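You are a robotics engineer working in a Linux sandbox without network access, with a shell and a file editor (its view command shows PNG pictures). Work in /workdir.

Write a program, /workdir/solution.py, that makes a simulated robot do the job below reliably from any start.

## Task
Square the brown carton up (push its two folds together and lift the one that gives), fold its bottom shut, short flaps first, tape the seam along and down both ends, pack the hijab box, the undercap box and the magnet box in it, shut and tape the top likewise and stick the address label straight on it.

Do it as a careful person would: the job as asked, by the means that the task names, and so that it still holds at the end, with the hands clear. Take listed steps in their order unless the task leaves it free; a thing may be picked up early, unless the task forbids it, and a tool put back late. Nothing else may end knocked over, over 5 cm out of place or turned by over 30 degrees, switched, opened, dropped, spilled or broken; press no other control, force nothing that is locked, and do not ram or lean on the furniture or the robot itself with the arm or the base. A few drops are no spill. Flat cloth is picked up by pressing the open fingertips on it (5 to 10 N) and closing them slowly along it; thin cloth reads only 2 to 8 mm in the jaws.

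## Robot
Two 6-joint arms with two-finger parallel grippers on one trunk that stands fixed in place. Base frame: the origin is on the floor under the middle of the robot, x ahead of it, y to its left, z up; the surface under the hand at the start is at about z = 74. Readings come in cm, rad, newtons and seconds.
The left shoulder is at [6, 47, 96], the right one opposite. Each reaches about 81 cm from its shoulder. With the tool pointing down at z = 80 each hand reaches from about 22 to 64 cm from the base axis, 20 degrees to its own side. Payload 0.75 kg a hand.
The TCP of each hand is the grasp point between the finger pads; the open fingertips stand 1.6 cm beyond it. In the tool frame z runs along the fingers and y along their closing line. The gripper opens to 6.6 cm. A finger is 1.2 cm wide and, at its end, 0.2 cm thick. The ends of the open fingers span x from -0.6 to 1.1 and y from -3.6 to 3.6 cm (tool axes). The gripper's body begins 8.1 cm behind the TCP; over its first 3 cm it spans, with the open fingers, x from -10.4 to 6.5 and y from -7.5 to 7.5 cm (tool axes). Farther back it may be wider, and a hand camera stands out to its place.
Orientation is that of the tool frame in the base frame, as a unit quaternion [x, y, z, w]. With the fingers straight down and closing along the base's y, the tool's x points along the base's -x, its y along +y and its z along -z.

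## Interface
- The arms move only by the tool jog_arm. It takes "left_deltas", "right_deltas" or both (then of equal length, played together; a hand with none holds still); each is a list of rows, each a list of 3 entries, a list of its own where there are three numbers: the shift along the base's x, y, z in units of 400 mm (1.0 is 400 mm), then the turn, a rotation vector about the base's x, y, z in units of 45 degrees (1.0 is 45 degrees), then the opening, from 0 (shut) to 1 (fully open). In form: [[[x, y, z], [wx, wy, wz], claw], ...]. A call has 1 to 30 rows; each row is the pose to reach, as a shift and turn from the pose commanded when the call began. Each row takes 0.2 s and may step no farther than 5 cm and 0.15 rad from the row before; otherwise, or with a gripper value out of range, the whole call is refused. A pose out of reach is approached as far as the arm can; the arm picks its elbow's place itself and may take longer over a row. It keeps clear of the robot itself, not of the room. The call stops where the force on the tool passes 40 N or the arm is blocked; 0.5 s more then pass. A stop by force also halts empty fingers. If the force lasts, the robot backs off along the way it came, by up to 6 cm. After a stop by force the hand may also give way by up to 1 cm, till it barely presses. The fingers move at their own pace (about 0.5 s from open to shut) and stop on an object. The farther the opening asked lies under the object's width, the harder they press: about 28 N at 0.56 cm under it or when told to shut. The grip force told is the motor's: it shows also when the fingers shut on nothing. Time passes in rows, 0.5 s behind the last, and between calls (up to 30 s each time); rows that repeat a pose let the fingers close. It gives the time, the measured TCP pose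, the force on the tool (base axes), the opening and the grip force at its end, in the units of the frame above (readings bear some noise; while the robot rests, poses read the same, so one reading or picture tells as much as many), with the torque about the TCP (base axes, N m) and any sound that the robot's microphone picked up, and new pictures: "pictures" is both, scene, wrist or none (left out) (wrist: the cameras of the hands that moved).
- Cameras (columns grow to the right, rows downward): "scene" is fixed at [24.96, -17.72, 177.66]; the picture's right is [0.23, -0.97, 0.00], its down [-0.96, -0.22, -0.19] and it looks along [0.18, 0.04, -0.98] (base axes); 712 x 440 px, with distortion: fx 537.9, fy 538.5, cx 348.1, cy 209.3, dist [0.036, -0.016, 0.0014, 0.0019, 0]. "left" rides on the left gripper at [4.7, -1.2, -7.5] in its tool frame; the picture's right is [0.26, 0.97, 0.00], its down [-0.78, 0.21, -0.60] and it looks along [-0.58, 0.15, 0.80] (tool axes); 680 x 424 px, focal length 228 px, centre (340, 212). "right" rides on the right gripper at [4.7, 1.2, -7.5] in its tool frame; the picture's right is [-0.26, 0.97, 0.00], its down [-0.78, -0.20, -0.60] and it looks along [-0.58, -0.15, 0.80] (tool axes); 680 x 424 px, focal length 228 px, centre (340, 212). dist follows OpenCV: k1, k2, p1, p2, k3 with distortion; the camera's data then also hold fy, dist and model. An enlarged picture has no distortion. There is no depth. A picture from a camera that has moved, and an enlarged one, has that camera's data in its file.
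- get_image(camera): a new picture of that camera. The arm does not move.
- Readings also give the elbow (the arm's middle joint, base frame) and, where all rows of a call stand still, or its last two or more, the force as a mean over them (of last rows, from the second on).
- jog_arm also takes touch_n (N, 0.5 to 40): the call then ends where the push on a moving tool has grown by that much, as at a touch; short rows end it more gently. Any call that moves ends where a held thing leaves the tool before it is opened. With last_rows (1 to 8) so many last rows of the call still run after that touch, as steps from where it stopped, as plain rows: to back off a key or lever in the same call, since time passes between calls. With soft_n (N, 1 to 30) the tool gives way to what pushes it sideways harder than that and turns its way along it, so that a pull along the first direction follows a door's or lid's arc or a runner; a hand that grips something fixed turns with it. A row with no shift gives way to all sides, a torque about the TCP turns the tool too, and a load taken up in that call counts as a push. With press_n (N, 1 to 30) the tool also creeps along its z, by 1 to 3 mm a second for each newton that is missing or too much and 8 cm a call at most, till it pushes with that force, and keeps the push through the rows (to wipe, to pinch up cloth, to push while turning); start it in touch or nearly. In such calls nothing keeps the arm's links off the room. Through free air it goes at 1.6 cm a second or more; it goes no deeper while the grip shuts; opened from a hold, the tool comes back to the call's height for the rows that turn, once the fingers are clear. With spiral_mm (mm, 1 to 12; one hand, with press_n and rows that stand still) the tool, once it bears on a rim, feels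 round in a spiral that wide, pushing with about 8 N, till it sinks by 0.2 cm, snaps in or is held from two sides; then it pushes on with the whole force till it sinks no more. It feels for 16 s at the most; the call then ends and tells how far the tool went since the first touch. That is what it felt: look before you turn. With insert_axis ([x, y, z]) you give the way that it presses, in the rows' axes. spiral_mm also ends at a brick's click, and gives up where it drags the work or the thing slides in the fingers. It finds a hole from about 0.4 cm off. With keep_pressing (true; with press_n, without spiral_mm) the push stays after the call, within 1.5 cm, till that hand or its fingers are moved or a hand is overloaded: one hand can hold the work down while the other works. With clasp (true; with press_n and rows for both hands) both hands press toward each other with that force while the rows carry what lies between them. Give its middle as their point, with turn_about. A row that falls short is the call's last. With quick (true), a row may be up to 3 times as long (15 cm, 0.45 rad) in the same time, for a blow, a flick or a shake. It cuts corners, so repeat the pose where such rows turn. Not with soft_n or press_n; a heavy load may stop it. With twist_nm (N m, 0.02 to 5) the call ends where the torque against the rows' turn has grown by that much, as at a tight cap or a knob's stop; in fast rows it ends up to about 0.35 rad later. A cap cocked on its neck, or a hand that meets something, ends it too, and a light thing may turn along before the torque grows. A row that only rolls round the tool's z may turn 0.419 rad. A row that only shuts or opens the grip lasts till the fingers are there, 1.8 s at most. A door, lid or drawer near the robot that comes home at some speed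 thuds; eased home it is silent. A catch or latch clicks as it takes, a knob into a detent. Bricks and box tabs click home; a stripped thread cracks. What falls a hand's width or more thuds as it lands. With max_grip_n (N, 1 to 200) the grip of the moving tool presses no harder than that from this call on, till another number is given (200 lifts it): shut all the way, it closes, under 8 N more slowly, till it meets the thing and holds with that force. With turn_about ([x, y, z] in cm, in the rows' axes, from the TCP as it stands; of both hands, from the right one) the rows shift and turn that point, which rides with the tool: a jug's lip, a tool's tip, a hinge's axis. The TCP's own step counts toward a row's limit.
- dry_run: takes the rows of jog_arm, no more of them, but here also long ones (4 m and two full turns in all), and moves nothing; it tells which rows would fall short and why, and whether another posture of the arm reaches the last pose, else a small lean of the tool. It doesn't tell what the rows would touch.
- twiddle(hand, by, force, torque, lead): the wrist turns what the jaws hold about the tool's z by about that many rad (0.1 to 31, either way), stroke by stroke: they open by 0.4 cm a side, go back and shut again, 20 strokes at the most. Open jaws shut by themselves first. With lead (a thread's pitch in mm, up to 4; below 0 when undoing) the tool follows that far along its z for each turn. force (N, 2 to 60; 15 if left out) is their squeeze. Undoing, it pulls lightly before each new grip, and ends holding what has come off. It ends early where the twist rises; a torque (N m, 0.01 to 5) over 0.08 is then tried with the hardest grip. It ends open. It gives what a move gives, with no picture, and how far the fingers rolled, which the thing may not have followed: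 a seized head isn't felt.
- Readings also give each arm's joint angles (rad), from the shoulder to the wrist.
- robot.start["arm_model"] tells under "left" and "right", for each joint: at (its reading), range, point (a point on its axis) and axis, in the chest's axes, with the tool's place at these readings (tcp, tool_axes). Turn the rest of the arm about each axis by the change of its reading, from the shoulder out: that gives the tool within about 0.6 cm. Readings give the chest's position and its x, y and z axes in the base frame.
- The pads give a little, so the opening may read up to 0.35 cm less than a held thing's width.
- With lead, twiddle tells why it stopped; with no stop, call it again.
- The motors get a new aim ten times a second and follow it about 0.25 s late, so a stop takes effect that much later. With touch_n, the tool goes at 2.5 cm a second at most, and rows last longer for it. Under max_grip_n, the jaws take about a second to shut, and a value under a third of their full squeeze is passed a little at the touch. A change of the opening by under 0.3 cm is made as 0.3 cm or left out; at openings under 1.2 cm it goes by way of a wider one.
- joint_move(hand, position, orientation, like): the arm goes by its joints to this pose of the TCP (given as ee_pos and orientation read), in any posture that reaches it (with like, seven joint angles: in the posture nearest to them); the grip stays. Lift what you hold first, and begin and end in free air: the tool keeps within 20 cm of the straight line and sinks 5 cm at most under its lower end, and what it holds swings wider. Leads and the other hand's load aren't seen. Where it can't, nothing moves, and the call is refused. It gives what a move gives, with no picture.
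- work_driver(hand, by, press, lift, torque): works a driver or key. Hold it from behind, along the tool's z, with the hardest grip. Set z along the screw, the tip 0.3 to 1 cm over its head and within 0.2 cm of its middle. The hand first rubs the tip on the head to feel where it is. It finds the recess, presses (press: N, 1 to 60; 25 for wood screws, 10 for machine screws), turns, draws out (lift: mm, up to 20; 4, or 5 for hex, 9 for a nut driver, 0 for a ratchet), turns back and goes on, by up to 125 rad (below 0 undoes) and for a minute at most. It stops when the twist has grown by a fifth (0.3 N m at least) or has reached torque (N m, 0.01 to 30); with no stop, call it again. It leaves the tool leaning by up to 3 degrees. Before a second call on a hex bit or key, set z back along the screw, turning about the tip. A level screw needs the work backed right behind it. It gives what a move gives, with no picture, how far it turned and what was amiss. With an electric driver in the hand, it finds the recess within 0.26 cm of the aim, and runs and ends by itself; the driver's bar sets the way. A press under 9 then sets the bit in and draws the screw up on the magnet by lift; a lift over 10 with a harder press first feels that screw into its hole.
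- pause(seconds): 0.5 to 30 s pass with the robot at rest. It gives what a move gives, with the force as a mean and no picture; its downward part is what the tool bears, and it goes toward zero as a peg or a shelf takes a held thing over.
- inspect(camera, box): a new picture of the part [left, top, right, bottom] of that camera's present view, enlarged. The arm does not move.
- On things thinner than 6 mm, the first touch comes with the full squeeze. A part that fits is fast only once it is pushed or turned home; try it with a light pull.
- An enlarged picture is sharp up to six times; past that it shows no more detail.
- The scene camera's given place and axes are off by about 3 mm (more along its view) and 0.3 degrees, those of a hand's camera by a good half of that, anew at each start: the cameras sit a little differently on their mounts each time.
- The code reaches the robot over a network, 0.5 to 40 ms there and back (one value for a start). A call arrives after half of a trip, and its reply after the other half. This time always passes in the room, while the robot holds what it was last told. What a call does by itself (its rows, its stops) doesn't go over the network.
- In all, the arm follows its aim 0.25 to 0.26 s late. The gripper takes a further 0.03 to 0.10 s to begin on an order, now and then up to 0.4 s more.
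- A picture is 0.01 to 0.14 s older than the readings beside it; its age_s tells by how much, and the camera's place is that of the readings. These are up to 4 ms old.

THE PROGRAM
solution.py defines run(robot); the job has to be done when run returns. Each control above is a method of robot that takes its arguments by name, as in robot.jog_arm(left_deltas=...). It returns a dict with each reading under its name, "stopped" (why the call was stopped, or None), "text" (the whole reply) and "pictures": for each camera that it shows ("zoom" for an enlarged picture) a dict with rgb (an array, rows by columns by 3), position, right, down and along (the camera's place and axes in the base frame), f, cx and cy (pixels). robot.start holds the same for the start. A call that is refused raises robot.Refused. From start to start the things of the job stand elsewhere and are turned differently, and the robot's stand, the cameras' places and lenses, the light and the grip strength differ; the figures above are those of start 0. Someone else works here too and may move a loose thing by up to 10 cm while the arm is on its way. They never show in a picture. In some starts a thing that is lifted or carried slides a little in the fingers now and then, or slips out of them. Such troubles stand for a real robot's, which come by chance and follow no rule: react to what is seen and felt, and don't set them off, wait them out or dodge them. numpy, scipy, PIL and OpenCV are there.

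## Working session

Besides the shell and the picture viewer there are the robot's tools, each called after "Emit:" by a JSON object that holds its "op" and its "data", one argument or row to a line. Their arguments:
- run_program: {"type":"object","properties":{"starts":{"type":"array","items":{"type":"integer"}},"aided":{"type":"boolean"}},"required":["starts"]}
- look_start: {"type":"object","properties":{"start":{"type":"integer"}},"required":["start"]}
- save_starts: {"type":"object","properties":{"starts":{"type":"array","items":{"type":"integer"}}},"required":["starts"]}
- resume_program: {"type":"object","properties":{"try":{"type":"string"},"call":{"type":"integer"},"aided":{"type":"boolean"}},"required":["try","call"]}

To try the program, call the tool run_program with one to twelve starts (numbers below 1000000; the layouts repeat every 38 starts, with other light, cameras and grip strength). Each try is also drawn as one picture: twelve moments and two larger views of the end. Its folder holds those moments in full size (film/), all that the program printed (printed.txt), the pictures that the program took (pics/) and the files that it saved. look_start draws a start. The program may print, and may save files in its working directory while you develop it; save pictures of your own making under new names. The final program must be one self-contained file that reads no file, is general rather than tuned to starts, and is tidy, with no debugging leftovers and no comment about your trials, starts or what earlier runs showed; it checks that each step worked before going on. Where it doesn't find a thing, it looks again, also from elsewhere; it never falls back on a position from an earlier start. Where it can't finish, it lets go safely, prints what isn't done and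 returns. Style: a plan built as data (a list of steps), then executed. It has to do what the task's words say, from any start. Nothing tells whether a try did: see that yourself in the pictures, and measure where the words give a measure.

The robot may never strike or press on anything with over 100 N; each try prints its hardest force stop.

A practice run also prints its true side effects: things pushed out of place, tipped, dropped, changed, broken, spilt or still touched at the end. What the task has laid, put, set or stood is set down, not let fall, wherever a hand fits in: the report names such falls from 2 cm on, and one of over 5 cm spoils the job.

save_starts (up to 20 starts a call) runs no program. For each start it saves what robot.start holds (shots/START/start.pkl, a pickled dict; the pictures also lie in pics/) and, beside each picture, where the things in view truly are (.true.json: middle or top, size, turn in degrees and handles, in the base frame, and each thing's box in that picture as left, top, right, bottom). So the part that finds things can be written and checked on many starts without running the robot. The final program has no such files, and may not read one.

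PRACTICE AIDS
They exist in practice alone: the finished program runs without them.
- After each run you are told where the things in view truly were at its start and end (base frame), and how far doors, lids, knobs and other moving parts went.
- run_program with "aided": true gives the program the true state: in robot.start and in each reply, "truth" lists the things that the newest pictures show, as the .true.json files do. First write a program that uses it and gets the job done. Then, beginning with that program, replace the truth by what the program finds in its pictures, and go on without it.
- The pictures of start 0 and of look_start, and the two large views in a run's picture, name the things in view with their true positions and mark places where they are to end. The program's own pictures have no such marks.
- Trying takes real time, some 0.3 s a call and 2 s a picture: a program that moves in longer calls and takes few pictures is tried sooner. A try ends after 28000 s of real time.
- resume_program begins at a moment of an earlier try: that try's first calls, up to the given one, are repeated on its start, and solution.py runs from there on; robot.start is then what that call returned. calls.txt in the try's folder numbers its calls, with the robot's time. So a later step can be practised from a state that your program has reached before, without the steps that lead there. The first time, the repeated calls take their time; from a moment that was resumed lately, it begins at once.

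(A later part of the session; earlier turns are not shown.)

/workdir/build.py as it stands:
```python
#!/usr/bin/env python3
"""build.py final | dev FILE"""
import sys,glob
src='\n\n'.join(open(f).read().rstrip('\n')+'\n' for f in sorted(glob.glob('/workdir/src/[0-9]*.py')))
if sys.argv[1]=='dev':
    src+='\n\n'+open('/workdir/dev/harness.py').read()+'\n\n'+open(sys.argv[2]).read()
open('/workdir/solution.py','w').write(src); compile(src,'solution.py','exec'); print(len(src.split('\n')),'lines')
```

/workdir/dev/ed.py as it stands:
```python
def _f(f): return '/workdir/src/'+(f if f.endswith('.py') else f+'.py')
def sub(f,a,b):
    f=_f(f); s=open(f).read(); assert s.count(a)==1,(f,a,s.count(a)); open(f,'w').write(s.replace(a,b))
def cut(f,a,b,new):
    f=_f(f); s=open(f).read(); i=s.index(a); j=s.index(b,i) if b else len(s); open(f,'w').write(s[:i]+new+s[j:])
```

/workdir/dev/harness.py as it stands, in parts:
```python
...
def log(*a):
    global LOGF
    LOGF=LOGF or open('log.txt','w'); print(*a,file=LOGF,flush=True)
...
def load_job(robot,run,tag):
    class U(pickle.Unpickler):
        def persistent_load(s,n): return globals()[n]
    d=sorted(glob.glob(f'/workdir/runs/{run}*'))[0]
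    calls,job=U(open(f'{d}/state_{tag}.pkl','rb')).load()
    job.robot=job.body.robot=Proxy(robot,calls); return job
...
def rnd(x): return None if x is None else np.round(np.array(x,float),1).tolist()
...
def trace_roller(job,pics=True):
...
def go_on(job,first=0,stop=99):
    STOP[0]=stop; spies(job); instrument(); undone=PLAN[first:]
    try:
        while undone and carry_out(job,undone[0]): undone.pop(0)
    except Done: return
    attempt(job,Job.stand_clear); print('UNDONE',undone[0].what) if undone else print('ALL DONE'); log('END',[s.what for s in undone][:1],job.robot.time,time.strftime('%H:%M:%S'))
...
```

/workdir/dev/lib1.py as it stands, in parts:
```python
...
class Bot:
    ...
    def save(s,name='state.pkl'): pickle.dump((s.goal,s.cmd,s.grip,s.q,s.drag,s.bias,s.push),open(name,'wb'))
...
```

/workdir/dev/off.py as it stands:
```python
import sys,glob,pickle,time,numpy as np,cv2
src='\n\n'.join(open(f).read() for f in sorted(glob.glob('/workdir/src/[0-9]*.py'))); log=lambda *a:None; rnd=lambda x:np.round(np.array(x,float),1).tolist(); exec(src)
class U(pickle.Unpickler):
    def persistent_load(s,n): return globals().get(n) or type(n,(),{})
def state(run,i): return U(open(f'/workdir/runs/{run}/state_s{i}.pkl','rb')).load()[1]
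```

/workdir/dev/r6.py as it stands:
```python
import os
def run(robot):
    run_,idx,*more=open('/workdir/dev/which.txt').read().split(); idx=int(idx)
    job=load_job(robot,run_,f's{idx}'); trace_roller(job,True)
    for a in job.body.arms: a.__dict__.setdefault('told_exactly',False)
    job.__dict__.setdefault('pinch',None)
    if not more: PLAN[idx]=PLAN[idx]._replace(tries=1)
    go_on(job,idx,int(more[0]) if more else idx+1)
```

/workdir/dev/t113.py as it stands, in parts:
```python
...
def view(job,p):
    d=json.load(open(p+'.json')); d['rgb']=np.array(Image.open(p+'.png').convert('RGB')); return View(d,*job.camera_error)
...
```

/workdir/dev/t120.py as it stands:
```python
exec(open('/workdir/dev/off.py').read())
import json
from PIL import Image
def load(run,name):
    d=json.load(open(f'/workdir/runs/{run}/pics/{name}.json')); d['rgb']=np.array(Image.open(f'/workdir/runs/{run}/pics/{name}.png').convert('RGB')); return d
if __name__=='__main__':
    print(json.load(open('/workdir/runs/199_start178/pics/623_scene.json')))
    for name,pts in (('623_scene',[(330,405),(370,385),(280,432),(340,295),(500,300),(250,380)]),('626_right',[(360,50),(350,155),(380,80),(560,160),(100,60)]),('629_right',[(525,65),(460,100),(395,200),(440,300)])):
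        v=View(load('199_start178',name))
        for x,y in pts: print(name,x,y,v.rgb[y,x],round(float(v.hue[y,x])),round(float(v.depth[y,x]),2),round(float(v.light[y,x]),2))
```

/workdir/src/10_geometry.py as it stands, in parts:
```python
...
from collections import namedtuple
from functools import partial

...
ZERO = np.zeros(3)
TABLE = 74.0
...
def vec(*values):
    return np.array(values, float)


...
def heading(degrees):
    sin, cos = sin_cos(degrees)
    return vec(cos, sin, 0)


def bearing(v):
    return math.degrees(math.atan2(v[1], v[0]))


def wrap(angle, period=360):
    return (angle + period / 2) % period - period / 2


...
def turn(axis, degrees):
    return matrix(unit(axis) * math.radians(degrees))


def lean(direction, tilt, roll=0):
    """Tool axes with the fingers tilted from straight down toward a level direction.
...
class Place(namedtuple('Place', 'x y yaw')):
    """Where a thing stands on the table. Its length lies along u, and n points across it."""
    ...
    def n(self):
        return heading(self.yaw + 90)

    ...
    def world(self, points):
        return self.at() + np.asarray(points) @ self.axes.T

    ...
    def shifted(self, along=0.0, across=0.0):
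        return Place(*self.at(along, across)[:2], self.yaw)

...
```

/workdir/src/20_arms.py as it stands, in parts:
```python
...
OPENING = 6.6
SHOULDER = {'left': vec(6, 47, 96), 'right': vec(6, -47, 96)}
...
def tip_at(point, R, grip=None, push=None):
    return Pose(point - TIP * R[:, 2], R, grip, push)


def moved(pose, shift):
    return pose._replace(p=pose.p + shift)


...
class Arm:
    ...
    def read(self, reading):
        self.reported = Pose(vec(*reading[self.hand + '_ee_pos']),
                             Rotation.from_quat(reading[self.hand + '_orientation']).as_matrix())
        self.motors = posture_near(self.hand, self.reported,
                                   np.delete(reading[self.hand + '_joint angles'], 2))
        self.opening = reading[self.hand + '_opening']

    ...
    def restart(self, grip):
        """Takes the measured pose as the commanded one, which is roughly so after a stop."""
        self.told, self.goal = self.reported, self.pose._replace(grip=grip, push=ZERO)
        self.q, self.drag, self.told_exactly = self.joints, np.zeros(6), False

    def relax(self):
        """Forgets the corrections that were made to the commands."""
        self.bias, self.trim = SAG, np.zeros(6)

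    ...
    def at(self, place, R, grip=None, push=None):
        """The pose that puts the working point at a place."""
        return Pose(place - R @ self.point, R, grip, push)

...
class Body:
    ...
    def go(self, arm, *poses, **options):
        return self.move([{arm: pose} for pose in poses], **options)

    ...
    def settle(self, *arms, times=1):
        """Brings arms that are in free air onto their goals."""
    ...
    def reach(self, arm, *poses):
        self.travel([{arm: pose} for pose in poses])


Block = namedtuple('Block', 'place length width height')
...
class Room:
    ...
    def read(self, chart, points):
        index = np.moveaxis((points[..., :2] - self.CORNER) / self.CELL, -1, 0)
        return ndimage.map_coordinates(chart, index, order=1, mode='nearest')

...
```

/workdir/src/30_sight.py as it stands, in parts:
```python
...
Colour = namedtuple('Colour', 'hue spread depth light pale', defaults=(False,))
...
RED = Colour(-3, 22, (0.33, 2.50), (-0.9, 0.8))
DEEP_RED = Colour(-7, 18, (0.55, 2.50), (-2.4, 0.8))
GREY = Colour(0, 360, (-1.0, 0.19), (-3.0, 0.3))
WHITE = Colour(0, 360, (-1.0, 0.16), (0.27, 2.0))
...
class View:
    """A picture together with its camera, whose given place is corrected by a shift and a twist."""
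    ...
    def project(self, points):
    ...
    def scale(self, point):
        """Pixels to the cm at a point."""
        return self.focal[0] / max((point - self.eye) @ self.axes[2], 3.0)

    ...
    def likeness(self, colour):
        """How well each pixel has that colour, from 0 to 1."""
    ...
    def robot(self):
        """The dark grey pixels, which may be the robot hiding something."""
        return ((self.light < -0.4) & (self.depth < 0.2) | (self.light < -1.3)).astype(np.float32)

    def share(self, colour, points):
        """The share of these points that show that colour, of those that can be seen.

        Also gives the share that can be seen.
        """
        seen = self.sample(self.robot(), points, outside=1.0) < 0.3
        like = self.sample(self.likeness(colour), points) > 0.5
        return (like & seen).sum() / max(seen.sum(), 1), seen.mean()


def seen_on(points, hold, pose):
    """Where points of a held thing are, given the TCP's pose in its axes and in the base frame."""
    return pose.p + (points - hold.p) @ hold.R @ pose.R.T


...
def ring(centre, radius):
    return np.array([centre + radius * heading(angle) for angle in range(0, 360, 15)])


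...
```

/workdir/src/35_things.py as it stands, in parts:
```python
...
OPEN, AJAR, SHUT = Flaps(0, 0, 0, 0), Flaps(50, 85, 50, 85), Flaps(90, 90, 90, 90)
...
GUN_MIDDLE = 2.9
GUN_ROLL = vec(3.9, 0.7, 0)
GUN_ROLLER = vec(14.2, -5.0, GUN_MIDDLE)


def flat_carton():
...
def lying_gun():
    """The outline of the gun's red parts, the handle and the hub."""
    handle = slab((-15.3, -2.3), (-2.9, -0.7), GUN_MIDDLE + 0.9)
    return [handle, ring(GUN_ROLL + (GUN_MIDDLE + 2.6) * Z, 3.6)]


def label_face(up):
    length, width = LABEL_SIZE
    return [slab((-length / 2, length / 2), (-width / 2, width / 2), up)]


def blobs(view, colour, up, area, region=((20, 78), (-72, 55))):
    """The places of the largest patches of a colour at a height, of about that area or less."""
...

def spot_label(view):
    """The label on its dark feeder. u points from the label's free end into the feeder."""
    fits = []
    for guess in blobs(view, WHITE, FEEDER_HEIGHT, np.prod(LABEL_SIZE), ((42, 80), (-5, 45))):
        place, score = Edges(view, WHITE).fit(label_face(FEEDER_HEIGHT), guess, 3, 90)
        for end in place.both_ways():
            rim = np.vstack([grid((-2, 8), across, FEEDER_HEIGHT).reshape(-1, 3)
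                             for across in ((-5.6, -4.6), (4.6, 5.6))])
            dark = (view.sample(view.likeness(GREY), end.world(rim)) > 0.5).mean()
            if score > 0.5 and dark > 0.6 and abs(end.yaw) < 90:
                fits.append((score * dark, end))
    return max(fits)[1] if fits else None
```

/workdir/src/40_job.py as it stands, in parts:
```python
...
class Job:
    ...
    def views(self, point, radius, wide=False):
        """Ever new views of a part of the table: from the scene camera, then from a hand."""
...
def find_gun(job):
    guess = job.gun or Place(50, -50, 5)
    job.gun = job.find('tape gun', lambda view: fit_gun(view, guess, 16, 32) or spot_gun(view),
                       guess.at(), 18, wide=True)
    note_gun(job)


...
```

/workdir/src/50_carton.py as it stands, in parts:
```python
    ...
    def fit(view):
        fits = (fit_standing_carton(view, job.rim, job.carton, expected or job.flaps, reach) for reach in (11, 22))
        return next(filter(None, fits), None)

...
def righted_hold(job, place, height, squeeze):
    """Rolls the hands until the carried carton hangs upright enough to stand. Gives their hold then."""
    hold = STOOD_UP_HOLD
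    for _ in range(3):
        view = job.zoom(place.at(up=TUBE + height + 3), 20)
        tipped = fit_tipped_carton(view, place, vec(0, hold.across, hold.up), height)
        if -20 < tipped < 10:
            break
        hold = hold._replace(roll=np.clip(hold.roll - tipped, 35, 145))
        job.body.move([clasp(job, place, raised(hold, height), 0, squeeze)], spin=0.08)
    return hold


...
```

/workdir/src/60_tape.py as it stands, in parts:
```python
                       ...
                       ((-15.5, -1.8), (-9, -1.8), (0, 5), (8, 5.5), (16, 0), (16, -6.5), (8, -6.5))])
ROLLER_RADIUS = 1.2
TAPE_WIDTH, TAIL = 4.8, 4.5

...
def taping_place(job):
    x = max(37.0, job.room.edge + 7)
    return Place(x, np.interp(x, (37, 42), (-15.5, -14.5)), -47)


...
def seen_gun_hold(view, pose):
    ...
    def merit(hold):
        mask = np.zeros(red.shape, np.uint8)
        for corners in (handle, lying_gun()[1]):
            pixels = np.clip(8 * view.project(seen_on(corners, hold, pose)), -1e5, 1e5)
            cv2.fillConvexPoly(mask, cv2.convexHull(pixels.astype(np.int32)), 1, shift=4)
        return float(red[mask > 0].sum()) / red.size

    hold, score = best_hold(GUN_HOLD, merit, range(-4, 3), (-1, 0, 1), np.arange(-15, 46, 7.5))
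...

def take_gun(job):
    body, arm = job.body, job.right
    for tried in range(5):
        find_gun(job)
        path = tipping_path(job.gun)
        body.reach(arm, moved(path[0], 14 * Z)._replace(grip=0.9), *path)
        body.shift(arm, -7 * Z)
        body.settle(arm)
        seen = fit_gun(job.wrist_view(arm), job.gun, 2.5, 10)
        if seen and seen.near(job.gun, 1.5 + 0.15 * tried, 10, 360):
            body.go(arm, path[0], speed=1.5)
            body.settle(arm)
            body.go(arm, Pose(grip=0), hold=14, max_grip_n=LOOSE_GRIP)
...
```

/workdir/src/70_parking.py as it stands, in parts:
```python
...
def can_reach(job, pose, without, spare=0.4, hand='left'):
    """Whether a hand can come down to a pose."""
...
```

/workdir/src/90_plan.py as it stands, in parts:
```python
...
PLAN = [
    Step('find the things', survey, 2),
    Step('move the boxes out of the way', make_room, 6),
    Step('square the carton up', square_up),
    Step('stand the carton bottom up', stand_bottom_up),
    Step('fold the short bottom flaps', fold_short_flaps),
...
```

```bash
cd /workdir; cp -r src src_bak18; cd dev; python - <<'E'
from ed import *
sub('30_sight',"GREY = Colour(","ORANGE = Colour(-58, 15, (0.66, 2.50), (-1.3, 0.5))\nGREY = Colour(")
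sub('30_sight','''    def share(self, colour, points):''','''    def cover(self, corners):
        """Which pixels of this picture, at half its size, a convex body with these corners covers."""
        mask = np.zeros(self.light[::2, ::2].shape, np.uint8)
        pixels = np.clip(8 * self.project(corners), -1e5, 1e5).astype(np.int32)
        return cv2.fillConvexPoly(mask, cv2.convexHull(pixels), 1, shift=4) > 0

    def share(self, colour, points):''')
sub('60_tape','''        mask = np.zeros(red.shape, np.uint8)
        for corners in (handle, lying_gun()[1]):
            pixels = np.clip(8 * view.project(seen_on(corners, hold, pose)), -1e5, 1e5)
            cv2.fillConvexPoly(mask, cv2.convexHull(pixels.astype(np.int32)), 1, shift=4)
        return float(red[mask > 0].sum()) / red.size
''','''        grip, hub = (view.cover(seen_on(corners, hold, pose)) for corners in (handle, lying_gun()[1]))
        return float(red[grip | hub].sum()) / red.size
''')
sub('60_tape','ROLLER_RADIUS = 1.2\n','')
sub('35_things','GUN_ROLLER = vec(14.2, -5.0, GUN_MIDDLE)\n','GUN_ROLLER = vec(14.2, -5.0, GUN_MIDDLE)\nROLL_RADIUS, ROLLER_RADIUS, TAPE_WIDTH = 4.7, 1.2, 4.8\n')
sub('60_tape','TAPE_WIDTH, TAIL = 4.8, 4.5','TAIL = 4.5')
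sub('35_things','''def label_face(up):''','''def gun_on_edge(side):
    """The roll, the roller and the handle of the gun as it stands on its roll (side 1) or on its roller (-1).

    Its place is under the middle of the roll, and its plate is on the side -side of n.
    """
    pitch, height = (18, ROLL_RADIUS) if side > 0 else (6, 5.8)
    faces = (GUN_MIDDLE - TAPE_WIDTH / 2, GUN_MIDDLE + TAPE_WIDTH / 2)
    parts = [np.vstack([ring(vec(*centre[:2], up), radius) for up in faces])
             for centre, radius in ((GUN_ROLL, ROLL_RADIUS), (GUN_ROLLER, ROLLER_RADIUS))]
    parts.append(np.vstack([lying_gun()[0] - down * Z for down in (0, 1.8)]))
    R = turn(Y, -pitch) @ turn(X, -90 * side)
    return [(part - GUN_ROLL - GUN_MIDDLE * Z) @ R.T + height * Z for part in parts]


def label_face(up):''')
sub('35_things','''def spot_label(view):''','''def spot_gun_on_edge(view):
    """The place of the gun if it stands on edge, and which way up it is there."""
    orange, red = (ndimage.grey_closing(view.likeness(colour)[::2, ::2], size=(5, 5)) for colour in (ORANGE, RED))
    seen = view.robot()[::2, ::2] < 0.5

    def match(numbers, parts):
        x, y, yaw = numbers
        roll, roller, handle = (view.cover(Place(x, y, 10 * yaw).world(part)) & seen for part in parts)
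        return np.r_[np.maximum(orange, red)[roll], orange[roller & ~roll], red[handle & ~roll & ~roller]]

    def cost(numbers, parts):
        return -float((match(numbers, parts) - 0.5).sum())

    fits = []
    for side, patch in itertools.product((1, -1), blobs(view, ORANGE, 7, 45, ((22, 72), (-78, -15)))[:2]):
        parts = gun_on_edge(side)
        guesses = [vec(patch.x + dx, patch.y + dy, yaw / 10)
                   for dx in (-3, 0, 3) for dy in (-3, 0, 3) for yaw in range(-180, 180, 20)]
        for guess in sorted(guesses, key=partial(cost, parts=parts))[:3]:
            best = optimize.minimize(cost, guess, (parts,), 'Nelder-Mead', options={
                'initial_simplex': guess + np.vstack([ZERO, np.eye(3)]), 'xatol': 0.05, 'fatol': 1})
            x, y, yaw = best.x
            area = -best.fun * (2 / view.scale(vec(x, y, TABLE + 7))) ** 2
            if area > 10 and match(best.x, parts).mean() > 0.7:
                fits.append((area, Place(x, y, wrap(10 * yaw)), side))
    return max(fits)[1:] if fits else None


def spot_label(view):''')
E
cd ..; cat > dev/t121.py <<'E'
exec(open('/workdir/dev/t120.py').read().split("if __name__")[0])
ims=[]
for name in ('623_scene','626_right','629_right','632_right'):
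    v=View(load('199_start178',name)); t=time.time(); r=spot_gun_on_edge(v); print(name,r,time.time()-t)
    im=v.rgb.copy()
    if r:
        for part in gun_on_edge(r[1]):
            h=cv2.convexHull(v.project(r[0].world(part)).astype(np.int32)); cv2.polylines(im,[h],True,(0,255,0),1)
    ims.append(cv2.resize(im,(620,385)))
Image.fromarray(np.vstack([np.hstack(ims[:2]),np.hstack(ims[2:])])).save('/workdir/v/a.png')
E
python dev/t121.py
```

```text
623_scene (Place(x=np.float64(40.6320629858879), y=np.float64(-41.24956675844683), yaw=np.float64(24.750229182875273)), -1) 0.23695969581604004
626_right (Place(x=np.float64(45.664579625952186), y=np.float64(-39.91340377383946), yaw=np.float64(-7.695576861382392)), -1) 0.3682410717010498
629_right None 0.6622562408447266
632_right (Place(x=np.float64(40.32899340980484), y=np.float64(-38.59115248670659), yaw=np.float64(-8.046314774090945)), 1) 0.3563971519470215
```

View /workdir/v/a.png

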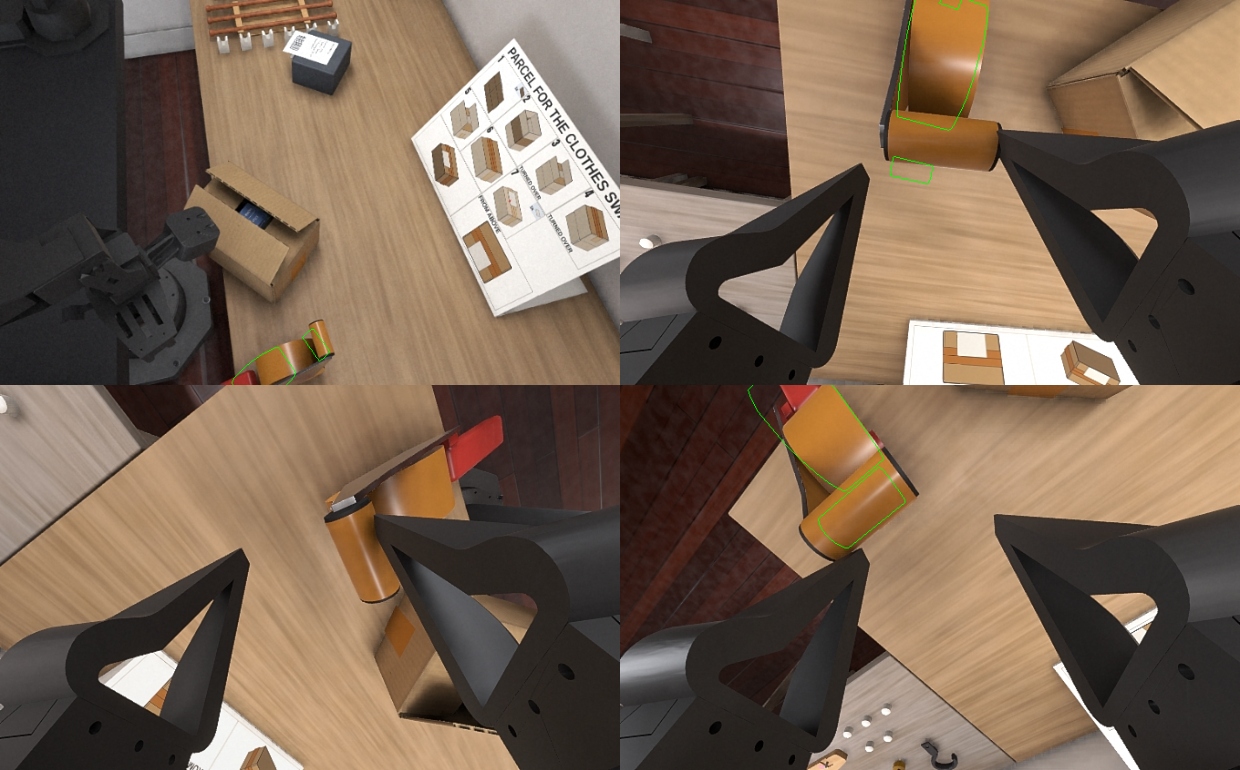

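```bash
cd /workdir/dev; python - <<'E'
from ed import *
cut('35_things','def gun_on_edge(side):','def label_face(up):','''def gun_on_edge(side, pitch):
    """The roll, the roller and the handle of the gun as it stands on edge, its head pitched up.

    side is 1 if it stands on its roll and -1 if on its roller. Its place is under the middle of the roll.
    """
    faces = (GUN_MIDDLE - TAPE_WIDTH / 2, GUN_MIDDLE + TAPE_WIDTH / 2)
    parts = [np.vstack([ring(vec(*centre[:2], up), radius) for up in faces])
             for centre, radius in ((GUN_ROLL, ROLL_RADIUS), (GUN_ROLLER, ROLLER_RADIUS))]
    parts.append(np.vstack([lying_gun()[0] - down * Z for down in (0, 1.8)]))
    parts = [(part - GUN_ROLL - GUN_MIDDLE * Z) @ turn(X, 90 * side) @ turn(Y, pitch) for part in parts]
    return [part - np.vstack(parts[:2])[:, 2].min() * Z for part in parts]


''')
cut('35_things','def spot_gun_on_edge(view):','def spot_label(view):','''def spot_gun_on_edge(views):
    """The place of the gun if these views show it standing on edge, and which way up it is there."""
    colours = [[ndimage.grey_closing(view.likeness(colour)[::2, ::2], size=(5, 5)) for colour in (ORANGE, RED)]
               + [view.robot()[::2, ::2] < 0.5] for view in views]
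    shape = lru_cache(maxsize=None)(gun_on_edge)

    def cost(numbers, side):
        """How much of the roll's and the roller's colour and of the handle's is missed or claimed in vain."""
        x, y, yaw, pitch = numbers
        parts, total = [Place(x, y, 10 * yaw).world(part) for part in shape(side, round(10 * pitch))], 0.0
        for view, (orange, red, seen) in zip(views, colours):
            roll, roller, handle = (view.cover(part) & seen for part in parts)
            match = np.r_[np.maximum(orange, red)[roll], orange[roller & ~roll], red[handle & ~roll & ~roller]]
            total -= (match - 0.5).sum() * (2 / view.scale(vec(45, -45, TABLE + 7))) ** 2
        return total / len(views)

    patches = [patch for view in views for patch in blobs(view, ORANGE, 7, 45, ((22, 72), (-78, -15)))[:1]]
    guesses = [(vec(patch.x, patch.y, yaw / 10, pitch / 10), side) for patch in patches
               for yaw in range(-180, 180, 30) for side, pitch in ((1, 20), (1, 50), (-1, 6))]
    fits = [(optimize.minimize(cost, guess, (side,), 'Nelder-Mead', options={
        'initial_simplex': guess + 2 * np.eye(5, 4), 'xatol': 0.1, 'fatol': 0.1}), side)
        for guess, side in sorted(guesses, key=lambda guess: cost(*guess))[:6]]
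    best, side = min(fits, key=lambda fit: fit[0].fun, default=(None, 0))
    log('   on edge', [(rnd(f.x), round(f.fun, 1), s) for f, s in fits])
    return (Place(*best.x[:2], wrap(10 * best.x[2])), side, 10 * best.x[3]) if best and best.fun < -10 else None


''')
sub('10_geometry','import partial','import lru_cache, partial')
E
cd ..; cat > dev/t121.py <<'E'
exec(open('/workdir/dev/t120.py').read().split("if __name__")[0]); log=print
ims=[]
vs=[View(load('199_start178',name)) for name in ('623_scene','626_right','629_right','632_right')]
t=time.time(); r=spot_gun_on_edge(vs); print(r,time.time()-t)
for v in vs:
    im=v.rgb.copy()
    if r:
        for part in gun_on_edge(*r[1:]):
            h=cv2.convexHull(v.project(r[0].world(part)).astype(np.int32)); cv2.polylines(im,[h],True,(0,255,0),1)
    ims.append(cv2.resize(im,(620,385)))
Image.fromarray(np.vstack([np.hstack(ims[:2]),np.hstack(ims[2:])])).save('/workdir/v/a.png')
E
python dev/t121.py
```

```text
   on edge [([44.2, -39.5, -0.3, 3.2], np.float64(-14.6), 1), ([44.4, -39.6, -0.3, 3.2], np.float64(-14.6), 1), ([39.9, -39.6, 1.5, 2.4], np.float64(-8.2), -1), ([44.3, -39.5, -0.5, 3.3], np.float64(-14.5), 1), ([43.0, -39.5, -1.7, 1.7], np.float64(-6.9), -1), ([44.2, -39.6, -0.4, 3.2], np.float64(-14.6), 1)]
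(Place(x=np.float64(44.24619594896548), y=np.float64(-39.55210905365791), yaw=np.float64(-3.928522013276023)), 1, np.float64(32.18663006632542)) 1.190582036972046
```

View /workdir/v/a.png

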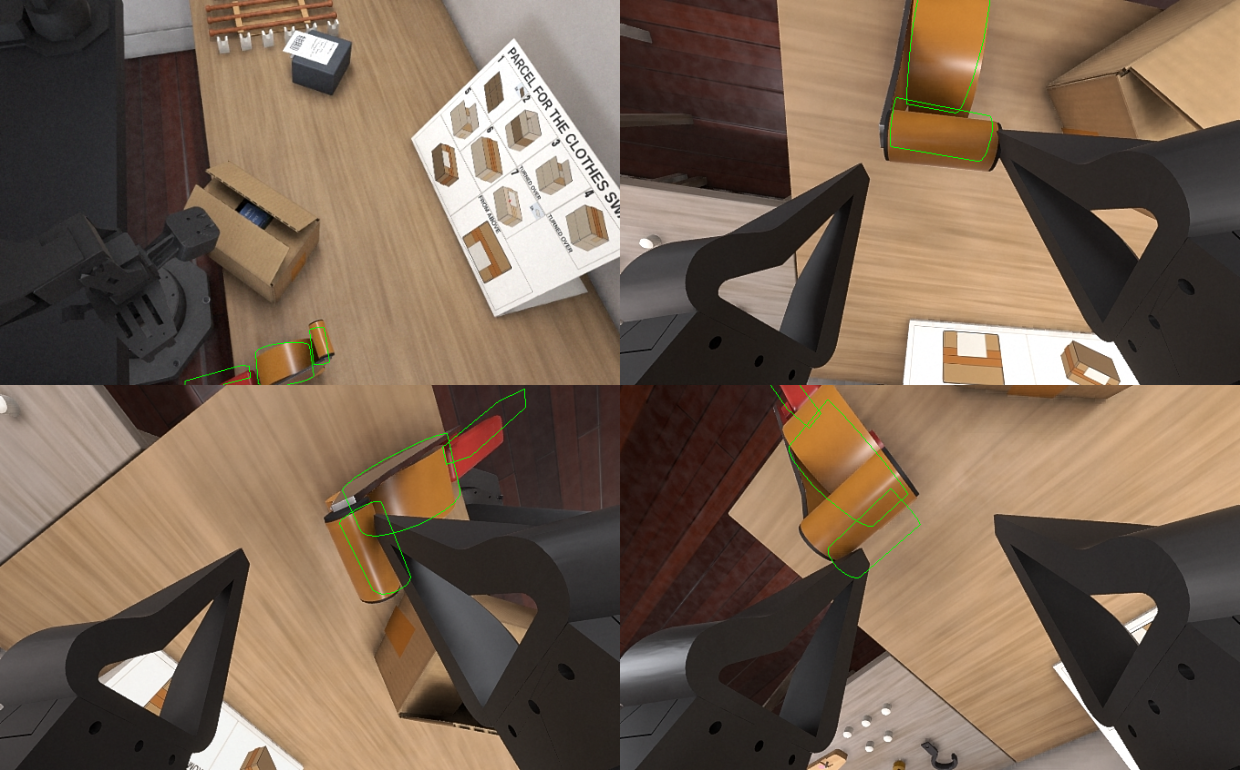

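```bash
cd /workdir/dev; python - <<'E'
from ed import *
sub('35_things','''    return (Place(*best.x[:2], wrap(10 * best.x[2])), side, 10 * best.x[3]) if best and best.fun < -10 else None
''','''    return (Place(*best.x[:2], wrap(10 * best.x[2])), side) if best and best.fun < -7 else None
''')
sub('60_tape','''def take_gun(job):
    body, arm = job.body, job.right
    for tried in range(5):
        find_gun(job)
''','''def tip_gun_over(job):
    """Pushes the gun back onto its plate if it has come to stand on edge."""
    body, arm = job.body, job.right
    found = spot_gun_on_edge(list(job.views(job.gun.at(), 18, wide=True)))
    if not found:
        return
    place, side = found
    job.room.blocks['gun'] = Block(place.shifted(2), 14, 2 * GUN_MIDDLE, 16)
    tip, shift = place.at(-1, side * (GUN_MIDDLE + 2.8), 8), -9.5 * side * place.n
    for tilt, swing, roll in itertools.product((15, 30, 0), (0, -25, 25, -50, 50), (0, 90, -90)):
        pose = tip_at(tip, lean(heading(bearing(tip - SHOULDER[arm.hand]) + swing), tilt, roll), 0)
        if all(can_reach(job, end, ['gun', 'gun handle'], hand=arm.hand) for end in (pose, moved(pose, shift))):
            body.reach(arm, moved(pose, 11 * Z), pose, moved(pose, shift))
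            body.go(arm, pose, speed=2)
            body.settle(arm)
            body.shift(arm, shift, speed=0.8, hold=3)
            body.shift(arm, 11 * Z)
            job.gun = place.shifted(-4, -6 * side)
            return


def find_lying_gun(job):
    try:
        find_gun(job)
    except Trouble:
        tip_gun_over(job)
        find_gun(job)


def take_gun(job):
    body, arm = job.body, job.right
    for tried in range(5):
        find_lying_gun(job)
''')
sub('60_tape','''    for _ in range(3):
        find_gun(job)
        if job.gun.near''','''    for _ in range(3):
        find_lying_gun(job)
        if job.gun.near''')
E
cd ..; sed -n '/^def hand_points/,/^def sweep/p;/    def travel/,/    def reach/p;/^class Room/,$p' src/20_arms.py; python build.py dev dev/r6.py; echo 199_start178 16 20 > dev/which.txt
```

```text
def hand_points(grip):
    """Points on the outside of a hand (tool axes): fingers, rail, camera, bracket and wrist."""
    half = grip * OPENING / 2
    points = [(x * (0.6 + 0.34 * back), y * min(half + 0.2 + 0.5 * back, 6.5), TIP - back)
              for back in (0, 1.2, 2.5, 4, 6.5) for x in (-1, 0, 1) for y in (-1, 1)]
    points += [(x, y, z) for x in (-2, 2) for y in (-7.5, -4, 0, 4, 7.5) for z in (-8.1, -11.1)]
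    points += [(x, y, z) for x in (-10.4, -7) for y in (-2.2, 0, 2.2) for z in (-8.1, -10, -12)]
    points += [(6.5, y, z) for y in (-2.5, 0, 2.5) for z in (-6.8, -9.5)]
    points += [(x, y, z) for x in (-3.5, 3.5) for y in (-3.5, 3.5) for z in (-15, -19, -23)]
    return np.array(points, float)


def outer_points(pose, extent=np.zeros((0, 3))):
    return pose.p + np.vstack([hand_points(pose.grip), extent]) @ pose.R.T


def sweep(hand, start, end, lift):
    def travel(self, waypoints):
        """Swings the arms through free air to the first waypoint, in postures that suit them all."""
        ends, grips, folded = {}, {}, {}
        for arm, first in waypoints[0].items():
            ends[arm], ease = best_posture(arm.hand, [waypoint[arm] for waypoint in waypoints])
            if ease < -0.2:
                raise Trouble(f'the {arm.hand} arm cannot reach that')
            grips[arm] = arm.goal.grip if first.grip is None else first.grip
            bend = arm.q[WRIST_BEND]
            if bend * ends[arm][WRIST_BEND] < 0:
                rolls = ends[arm] if bend > 0 else arm.q
                folded[arm] = np.r_[FOLDED, rolls[3], 0.3 * np.sign(bend), rolls[5]]
        if folded:
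            self._sweep(folded, grips)
        for arm in folded:
            self.flip_wrist(arm)
        self._sweep(ends, grips)
        for arm, end in ends.items():
            if np.abs(arm.joints - end).max() > 0.5:
                raise Trouble(f'the {arm.hand} arm took another posture')
            if not arm.told_exactly:
                goal = arm.goal
                self.set_joints(arm, arm.motors + SAG)
                self.go(arm, goal)
            arm.correct()

    def reach(self, arm, *poses):
class Room:
    """What stands in the hands' way: known things as blocks, and other clutter as maps."""

    CORNER, CELLS, CELL = vec(15, -85), (150, 300), 0.5
    LOW, TALL = 4.5, 30.0
    UNSEEN = {'unseen near': Block(Place(55, 0, 0), 60, 180, 9.5),
              'unseen far': Block(Place(75, 0, 0), 28, 180, TALL)}

    def __init__(self):
        self.blocks = {'platform': Block(Place(0, 0, 0), 42, 140, 10.5), **self.UNSEEN}
        self.edge = 25.0
        self.clutter, self.free = {}, np.zeros(self.CELLS)

    def cells(self):
        index = np.moveaxis(np.indices(self.CELLS), 0, -1)
        return np.dstack([self.CORNER + self.CELL * index, np.full(self.CELLS, TABLE)])

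    def chart(self, low, tall, free):
        """Takes the cells that hold low or tall clutter, and those that are free."""
        self.clutter = {height: self.CELL * np.maximum(ndimage.distance_transform_edt(~mask) - 0.8, 0)
                        for height, mask in ((self.LOW, low), (self.TALL, tall)) if mask.any()}
        self.free = self.CELL * ndimage.distance_transform_edt(free)

    def read(self, chart, points):
        index = np.moveaxis((points[..., :2] - self.CORNER) / self.CELL, -1, 0)
        return ndimage.map_coordinates(chart, index, order=1, mode='nearest')

    def elbow_room(self, points):
        """How far points lie inside the free part of the table."""
        return self.read(self.free, points)

    def distances(self, points, without=()):
        """How far points are from everything on the table but the things named."""
        found = [np.hypot(self.read(chart, points), np.maximum(points[..., 2] - TABLE - height, 0))
                 for height, chart in self.clutter.items()]
        found += [block_distance(block, points) for name, block in self.blocks.items()
                  if name not in without]
        return np.min(found, axis=0)

    def clearance(self, points, without=()):
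        return float(self.distances(points, without).min())
3349 lines
```

Emit:
{"op": "resume_program", "data": {
  "try": "199_start178",
  "call": 555,
  "aided": true
}}

```text
start 178: the program ran to its end; ended at 1449 s after 248 calls; force stops 0; side effects: none; picture: runs/200_start178/film.png
truly, at the start (base frame, cm): brown carton middle [49.2, -7.9, 74.2], turned -80.0 degrees; hijab box middle [61.2, 10.6, 75.9], turned -174.0 degrees; brown carton inside top [44.8, -8.7, 81.8], turned -80.0 degrees; undercap box middle [44.5, 12.5, 75.7], turned -58.0 degrees; magnet box middle [48.4, 27.4, 75.3], turned 30.0 degrees; address label middle [63.2, 29.5, 81.5], turned -126.0 degrees; brown carton left bottom flap middle [40.2, -6.0, 74.8], turned to 0.0 degrees (shut 90.0, open 0.0); brown carton front bottom flap middle [40.4, -9.5, 74.2], turned to 0.0 degrees (shut 90.0, open 0.0); rung bracket middle [42.5, 40.5, 76.1], turned -94.0 degrees; rung bracket middle [48.3, 40.5, 76.1], turned -90.0 degrees; brown carton left wall middle [48.6, -4.4, 74.8], turned to 2.0 degrees (shut 90.0, open 0.0); rung bracket middle [54.1, 40.5, 76.1], turned -86.0 degrees; label feeder middle [65.3, 28.0, 77.7], turned -126.0 degrees; brown carton back bottom flap middle [43.1, -24.2, 75.1], turned to 0.0 degrees (shut 90.0, open 0.0); rung bracket middle [59.9, 40.5, 76.1], turned -94.0 degrees; brown carton back wall middle [51.8, -22.7, 75.1], turned to 178.0 degrees (shut 90.0, open 0.0)
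truly, at the end (base frame, cm): brown carton middle [46.8, -8.2, 79.2], turned -47.0 degrees; address label middle [43.6, -12.6, 84.5], turned -136.0 degrees; brown carton back top flap middle [38.8, -16.6, 84.3], turned to 90.0 degrees (shut 90.0, open 0.0); brown carton back wall middle [36.0, -19.2, 79.2], turned to 92.5 degrees (shut 90.0, open 0.0); brown carton left top flap middle [36.5, -8.2, 83.8], turned to 92.4 degrees (shut 90.0, open 0.0); rung bracket middle [42.5, 40.5, 76.1], turned -94.0 degrees; brown carton right top flap middle [46.3, -19.2, 83.6], turned to 94.2 degrees (shut 90.0, open 0.0); brown carton front top flap middle [44.0, -10.8, 84.3], turned to 90.1 degrees (shut 90.0, open 0.0); brown carton left wall middle [33.8, -5.5, 79.2], turned to 87.5 degrees (shut 90.0, open 0.0); rung bracket middle [48.3, 40.5, 76.1], turned -90.0 degrees; brown carton right wall middle [49.0, -21.9, 79.2], turned to 87.5 degrees (shut 90.0, open 0.0); rung bracket middle [54.1, 40.5, 76.1], turned -86.0 degrees; brown carton right bottom flap middle [46.3, -19.2, 74.7], turned to 91.8 degrees (shut 90.0, open 0.0); rung middle [56.5, 45.7, 75.9], turned 0.0 degrees; brown carton front bottom flap middle [44.0, -10.8, 74.2], turned to 90.0 degrees (shut 90.0, open 0.0); rung middle [56.5, 50.5, 75.9], turned 0.0 degrees
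truly, parts that move: brown carton left bottom flap turns from 90 (shut) to 0 (open) degrees: 0 at the start, 0 to 154.9 on the way, 90 at the end; brown carton front bottom flap turns from 90 (shut) to 0 (open) degrees: 0 at the start, -1.5 to 90.4 on the way, 90 at the end; brown carton left wall turns from 90 (shut) to 0 (open) degrees: 2 at the start, 2 to 135 on the way, 87.5 at the end; brown carton back bottom flap turns from 90 (shut) to 0 (open) degrees: 0 at the start, -1.5 to 90.5 on the way, 90 at the end; brown carton back wall turns from 90 (shut) to 0 (open) degrees: 178 at the start, 45 to 178 on the way, 92.5 at the end; brown carton right bottom flap turns from 90 (shut) to 0 (open) degrees: -0 at the start, -0 to 157.4 on the way, 91.8 at the end; brown carton right wall turns from 90 (shut) to 0 (open) degrees: 2 at the start, 2 to 135 on the way, 87.5 at the end; brown carton left top flap turns from 90 (shut) to 0 (open) degrees: 0 at the start, 0 to 153 on the way, 92.4 at the end
Trying to tape the top: the arm stopped (stopped in row 6 (right hand): the held thing left the tool; the commanded pose is now the measured one).
Trying to tape the top: the tape gun has slid in the fingers.
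ALL DONE
```

```bash
cd /workdir; grep -v "^   r \|roll " runs/200_start178/log.txt | cut -c1-170 | grep -n ">>\|gun\|edge\|Trying\|tape \|label" | head -50; ls runs/200_start178/pics | head -40 | tr '\n' ' '
```

```text
2:>> 16 tape the top call 555 t=1066 19:56:50
9:   gun hold True [0.6, 0.0, -0.2] -2.0 2.19
10:   gun_sits_well True TRUE droop -1 centre [0.4, 0.4, 2.6] handle [-8.8, -1.6, 2.7] 0.6s
16:   gun hold True [0.4, 0.0, 0.1] 0.6 2.19
17:   gun_sits_well True TRUE droop -1 centre [0.1, 0.2, 2.5] handle [-9.2, -1.6, 2.6] 0.6s
19:   gun hold True [-0.5, 0.0, 1.3] 16.0 2.19
20:   gun_sits_well False TRUE droop 2 centre [0.5, -0.2, 2.7] handle [-8.8, -2.0, 2.4] 0.6s
21:XX call 617 Trouble('the tape gun has slid in the fingers') run_tape:2370 < tape_seam:2458
22:   gun hold True [0.5, 0.0, 0.0] 0.4 2.19
23:   gun_sits_well True TRUE droop -1 centre [0.3, 0.4, 2.6] handle [-9.0, -1.6, 2.7] 0.6s
29:   gun hold True [0.5, 0.0, -0.3] -3.0 2.19
30:   gun_sits_well True TRUE droop -1 centre [0.5, 0.4, 2.6] handle [-8.8, -1.6, 2.7] 0.7s
32:   gun hold True [-0.0, 0.0, 0.2] 2.4 2.19
33:   gun_sits_well True TRUE droop 2 centre [0.7, -0.2, 2.7] handle [-8.6, -2.0, 2.4] 0.7s
81:   gun hold True [-0.3, 0.0, 0.1] -0.1 2.19
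82:   gun_sits_well True TRUE droop -1 centre [1.3, 0.4, 2.4] handle [-8.1, -1.6, 2.7] 0.9s
86:   tape ######################################## ........................................
87:   tape end #################### .................... ############
88:   tape end #################### .................... ############
90:>> 17 see that the tape gun is back call 737 t=1347 20:00:59
92:>> 18 stick the label on call 739 t=1350 20:01:03
97:>> 19 see that the label is straight call 798 t=1438 20:02:04
99:   label [0.7, 2.5, 0.0] 1.3
608_zoom.json 608_zoom.png 609_zoom.json 609_zoom.png 611_scene.json 611_scene.png 620_zoom.json 620_zoom.png 622_scene.json 622_scene.png 627_right.json 627_right.png 633_right.json 633_right.png 641_zoom.json 641_zoom.png 643_scene.json 643_scene.png 646_right.json 646_right.png 649_right.json 649_right.png 653_right.json 653_right.png 659_right.json 659_right.png 664_scene.json 664_scene.png 670_right.json 670_right.png 675_right.json 675_right.png 684_zoom.json 684_zoom.png 686_scene.json 686_scene.png 691_right.json 691_right.png 697_right.json 697_right.png 
```

View /workdir/runs/200_start178/film.png

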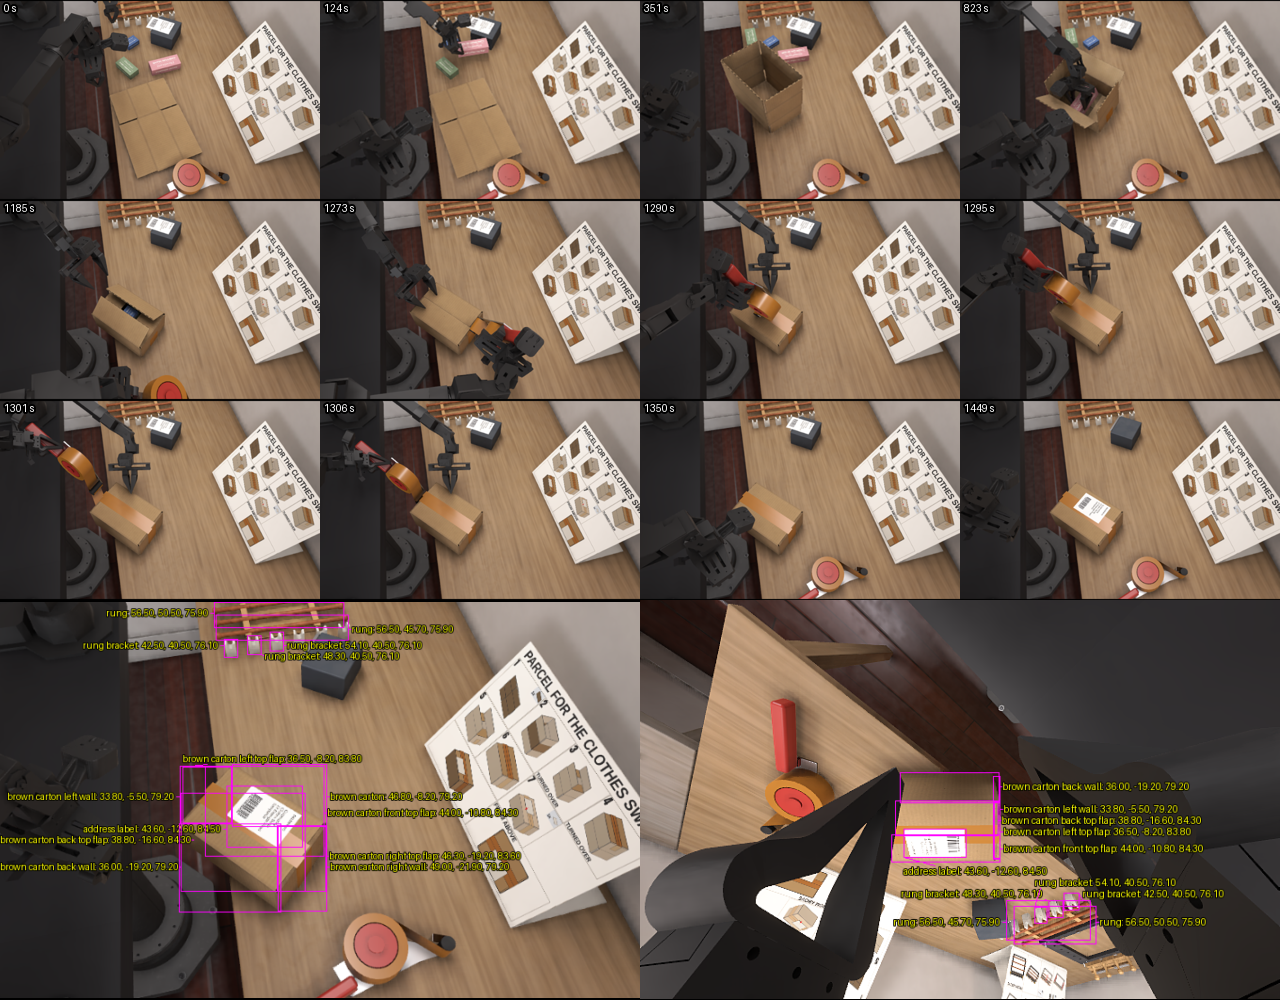

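```bash
cd /workdir; sed -n '/^def load_job/,/^def /p;/^def go_on/,/^def /p' dev/harness.py; sed -n '553,600p' runs/199_start178/calls.txt | cut -c1-110 | tail -24; sed -n '/^class Arm/,/def _holding/p;/    def _take/,/def _jog/p' src/20_arms.py
```

```text
def load_job(robot,run,tag):
    class U(pickle.Unpickler):
        def persistent_load(s,n): return globals()[n]
    d=sorted(glob.glob(f'/workdir/runs/{run}*'))[0]
    calls,job=U(open(f'{d}/state_{tag}.pkl','rb')).load()
    job.robot=job.body.robot=Proxy(robot,calls); return job
def tr(job,name):
def go_on(job,first=0,stop=99):
    STOP[0]=stop; spies(job); instrument(); undone=PLAN[first:]
    try:
        while undone and carry_out(job,undone[0]): undone.pop(0)
    except Done: return
    attempt(job,Job.stand_clear); print('UNDONE',undone[0].what) if undone else print('ALL DONE'); log('END',[s.what for s in undone][:1],job.robot.time,time.strftime('%H:%M:%S'))
def gun_in_hand(job,pic=False):
577 1110.0 s jog_arm
578 1114.9 s jog_arm
579 1116.2 s jog_arm
580 1116.3 s get_image
581 1118.5 s jog_arm
582 1119.7 s jog_arm
583 1121.2 s jog_arm
584 1126.0 s jog_arm
585 1128.7 s jog_arm
586 1129.4 s joint_move
587 1130.1 s jog_arm
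588 1130.1 s inspect
589 1133.9 s jog_arm
590 1133.9 s get_image
591 1149.6 s jog_arm
592 1150.3 s jog_arm
593 1150.3 s get_image
594 1165.0 s jog_arm
595 1165.7 s jog_arm
596 1165.7 s get_image
597 1191.0 s jog_arm
598 1191.8 s jog_arm
599 1191.8 s get_image
600 1194.6 s jog_arm
class Arm:
    """One arm: where it is meant to be, what it is told, and where it is."""

    def __init__(self, hand, reading):
        self.hand, self.offsets = hand, np.zeros(6)
        self.empty()
        self.relax()
        self.read(reading)
        self.restart(min(1.0, self.opening / OPENING))

    def empty(self):
        self.carry(TIP * Z, 0.0, ZERO, np.zeros((0, 3)))

    def carry(self, point, weight, centre, extent):
        """Notes the held thing: where it works, its weight and centre, and its outer points."""
        self.point, self.weight, self.centre, self.extent = point, weight, centre, extent

    def read(self, reading):
        self.reported = Pose(vec(*reading[self.hand + '_ee_pos']),
                             Rotation.from_quat(reading[self.hand + '_orientation']).as_matrix())
        self.motors = posture_near(self.hand, self.reported,
                                   np.delete(reading[self.hand + '_joint angles'], 2))
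        self.opening = reading[self.hand + '_opening']

    @property
    def joints(self):
        return self.motors + self.offsets

    @property
    def pose(self):
        return chain(self.hand, self.joints)[0]

    def restart(self, grip):
        """Takes the measured pose as the commanded one, which is roughly so after a stop."""
        self.told, self.goal = self.reported, self.pose._replace(grip=grip, push=ZERO)
        self.q, self.drag, self.told_exactly = self.joints, np.zeros(6), False

    def relax(self):
        """Forgets the corrections that were made to the commands."""
        self.bias, self.trim = SAG, np.zeros(6)

    def _holding_torque(self, q):
    def _take(self, reading):
        self.heard += ''.join(line for line in reading['text'].splitlines() if line.startswith('heard'))
        for arm in self.arms:
            arm.read(reading)

    def _jog(self, commands, goals, options):
```

```bash
cd /workdir; cat > dev/r20.py <<'E'
def run(robot):
    job=load_job(robot,'199_start178','s16'); trace_roller(job,True)
    job.gun_home=job.gun; job.flaps=AJAR; job.carton=taping_place(job)
    for a in job.body.arms:
        a.read(robot.start); a.relax(); a.restart(min(1.0,a.opening/OPENING))
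    PLAN[16]=PLAN[16]._replace(tries=3)
    go_on(job,16,18)
E
python build.py dev dev/r20.py
```

```text
3348 lines
```

Emit:
{"op": "resume_program", "data": {
  "try": "199_start178",
  "call": 587,
  "aided": true
}}

```text
start 178: the program ran to its end; ended at 1259 s after 113 calls; force stops 0; side effects: none; picture: runs/201_start178/film.png
truly, at the start (base frame, cm): brown carton middle [49.2, -7.9, 74.2], turned -80.0 degrees; hijab box middle [61.2, 10.6, 75.9], turned -174.0 degrees; brown carton inside top [44.8, -8.7, 81.8], turned -80.0 degrees; undercap box middle [44.5, 12.5, 75.7], turned -58.0 degrees; magnet box middle [48.4, 27.4, 75.3], turned 30.0 degrees; address label middle [63.2, 29.5, 81.5], turned -126.0 degrees; brown carton left bottom flap middle [40.2, -6.0, 74.8], turned to 0.0 degrees (shut 90.0, open 0.0); brown carton front bottom flap middle [40.4, -9.5, 74.2], turned to 0.0 degrees (shut 90.0, open 0.0); rung bracket middle [42.5, 40.5, 76.1], turned -94.0 degrees; rung bracket middle [48.3, 40.5, 76.1], turned -90.0 degrees; brown carton left wall middle [48.6, -4.4, 74.8], turned to 2.0 degrees (shut 90.0, open 0.0); rung bracket middle [54.1, 40.5, 76.1], turned -86.0 degrees; label feeder middle [65.3, 28.0, 77.7], turned -126.0 degrees; brown carton back bottom flap middle [43.1, -24.2, 75.1], turned to 0.0 degrees (shut 90.0, open 0.0); rung bracket middle [59.9, 40.5, 76.1], turned -94.0 degrees; brown carton back wall middle [51.8, -22.7, 75.1], turned to 178.0 degrees (shut 90.0, open 0.0)
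truly, at the end (base frame, cm): brown carton middle [47.4, -9.2, 79.2], turned -47.0 degrees; address label middle [63.2, 29.5, 81.5], turned -126.0 degrees; brown carton back top flap middle [39.3, -17.4, 84.3], turned to 90.2 degrees (shut 90.0, open 0.0); brown carton back wall middle [36.5, -20.0, 79.2], turned to 92.5 degrees (shut 90.0, open 0.0); brown carton right top flap middle [46.8, -20.1, 83.6], turned to 94.2 degrees (shut 90.0, open 0.0); rung bracket middle [42.5, 40.5, 76.1], turned -94.0 degrees; brown carton left top flap middle [37.1, -9.1, 83.8], turned to 92.4 degrees (shut 90.0, open 0.0); brown carton front top flap middle [44.6, -11.7, 84.3], turned to 90.2 degrees (shut 90.0, open 0.0); brown carton right wall middle [49.5, -22.8, 79.2], turned to 87.5 degrees (shut 90.0, open 0.0); rung bracket middle [48.3, 40.5, 76.1], turned -90.0 degrees; brown carton right bottom flap middle [46.8, -20.1, 74.7], turned to 91.8 degrees (shut 90.0, open 0.0); rung bracket middle [54.1, 40.5, 76.1], turned -86.0 degrees; brown carton left wall middle [34.4, -6.4, 79.2], turned to 87.5 degrees (shut 90.0, open 0.0); red tape gun middle [55.5, -40.2, 76.9], turned 19.0 degrees; rung middle [56.5, 45.7, 75.9], turned 0.0 degrees; brown carton front bottom flap middle [44.6, -11.7, 74.2], turned to 90.0 degrees (shut 90.0, open 0.0)
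truly, parts that move: brown carton left bottom flap turns from 90 (shut) to 0 (open) degrees: 0 at the start, 0 to 90.1 on the way, 90.1 at the end; brown carton front bottom flap turns from 90 (shut) to 0 (open) degrees: 0 at the start, 0 to 90 on the way, 90 at the end; brown carton left wall turns from 90 (shut) to 0 (open) degrees: 2 at the start, 2 to 87.5 on the way, 87.5 at the end; brown carton back bottom flap turns from 90 (shut) to 0 (open) degrees: 0 at the start, 0 to 90 on the way, 90 at the end; brown carton back wall turns from 90 (shut) to 0 (open) degrees: 178 at the start, 92.5 to 178 on the way, 92.5 at the end; brown carton back top flap turns from 90 (shut) to 0 (open) degrees: 53 at the start, 53 to 90.4 on the way, 90.2 at the end; brown carton right top flap turns from 90 (shut) to 0 (open) degrees: 94.3 at the start, 94.2 to 94.3 on the way, 94.2 at the end; brown carton left top flap turns from 90 (shut) to 0 (open) degrees: 92.5 at the start, 92.4 to 92.5 on the way, 92.4 at the end
```

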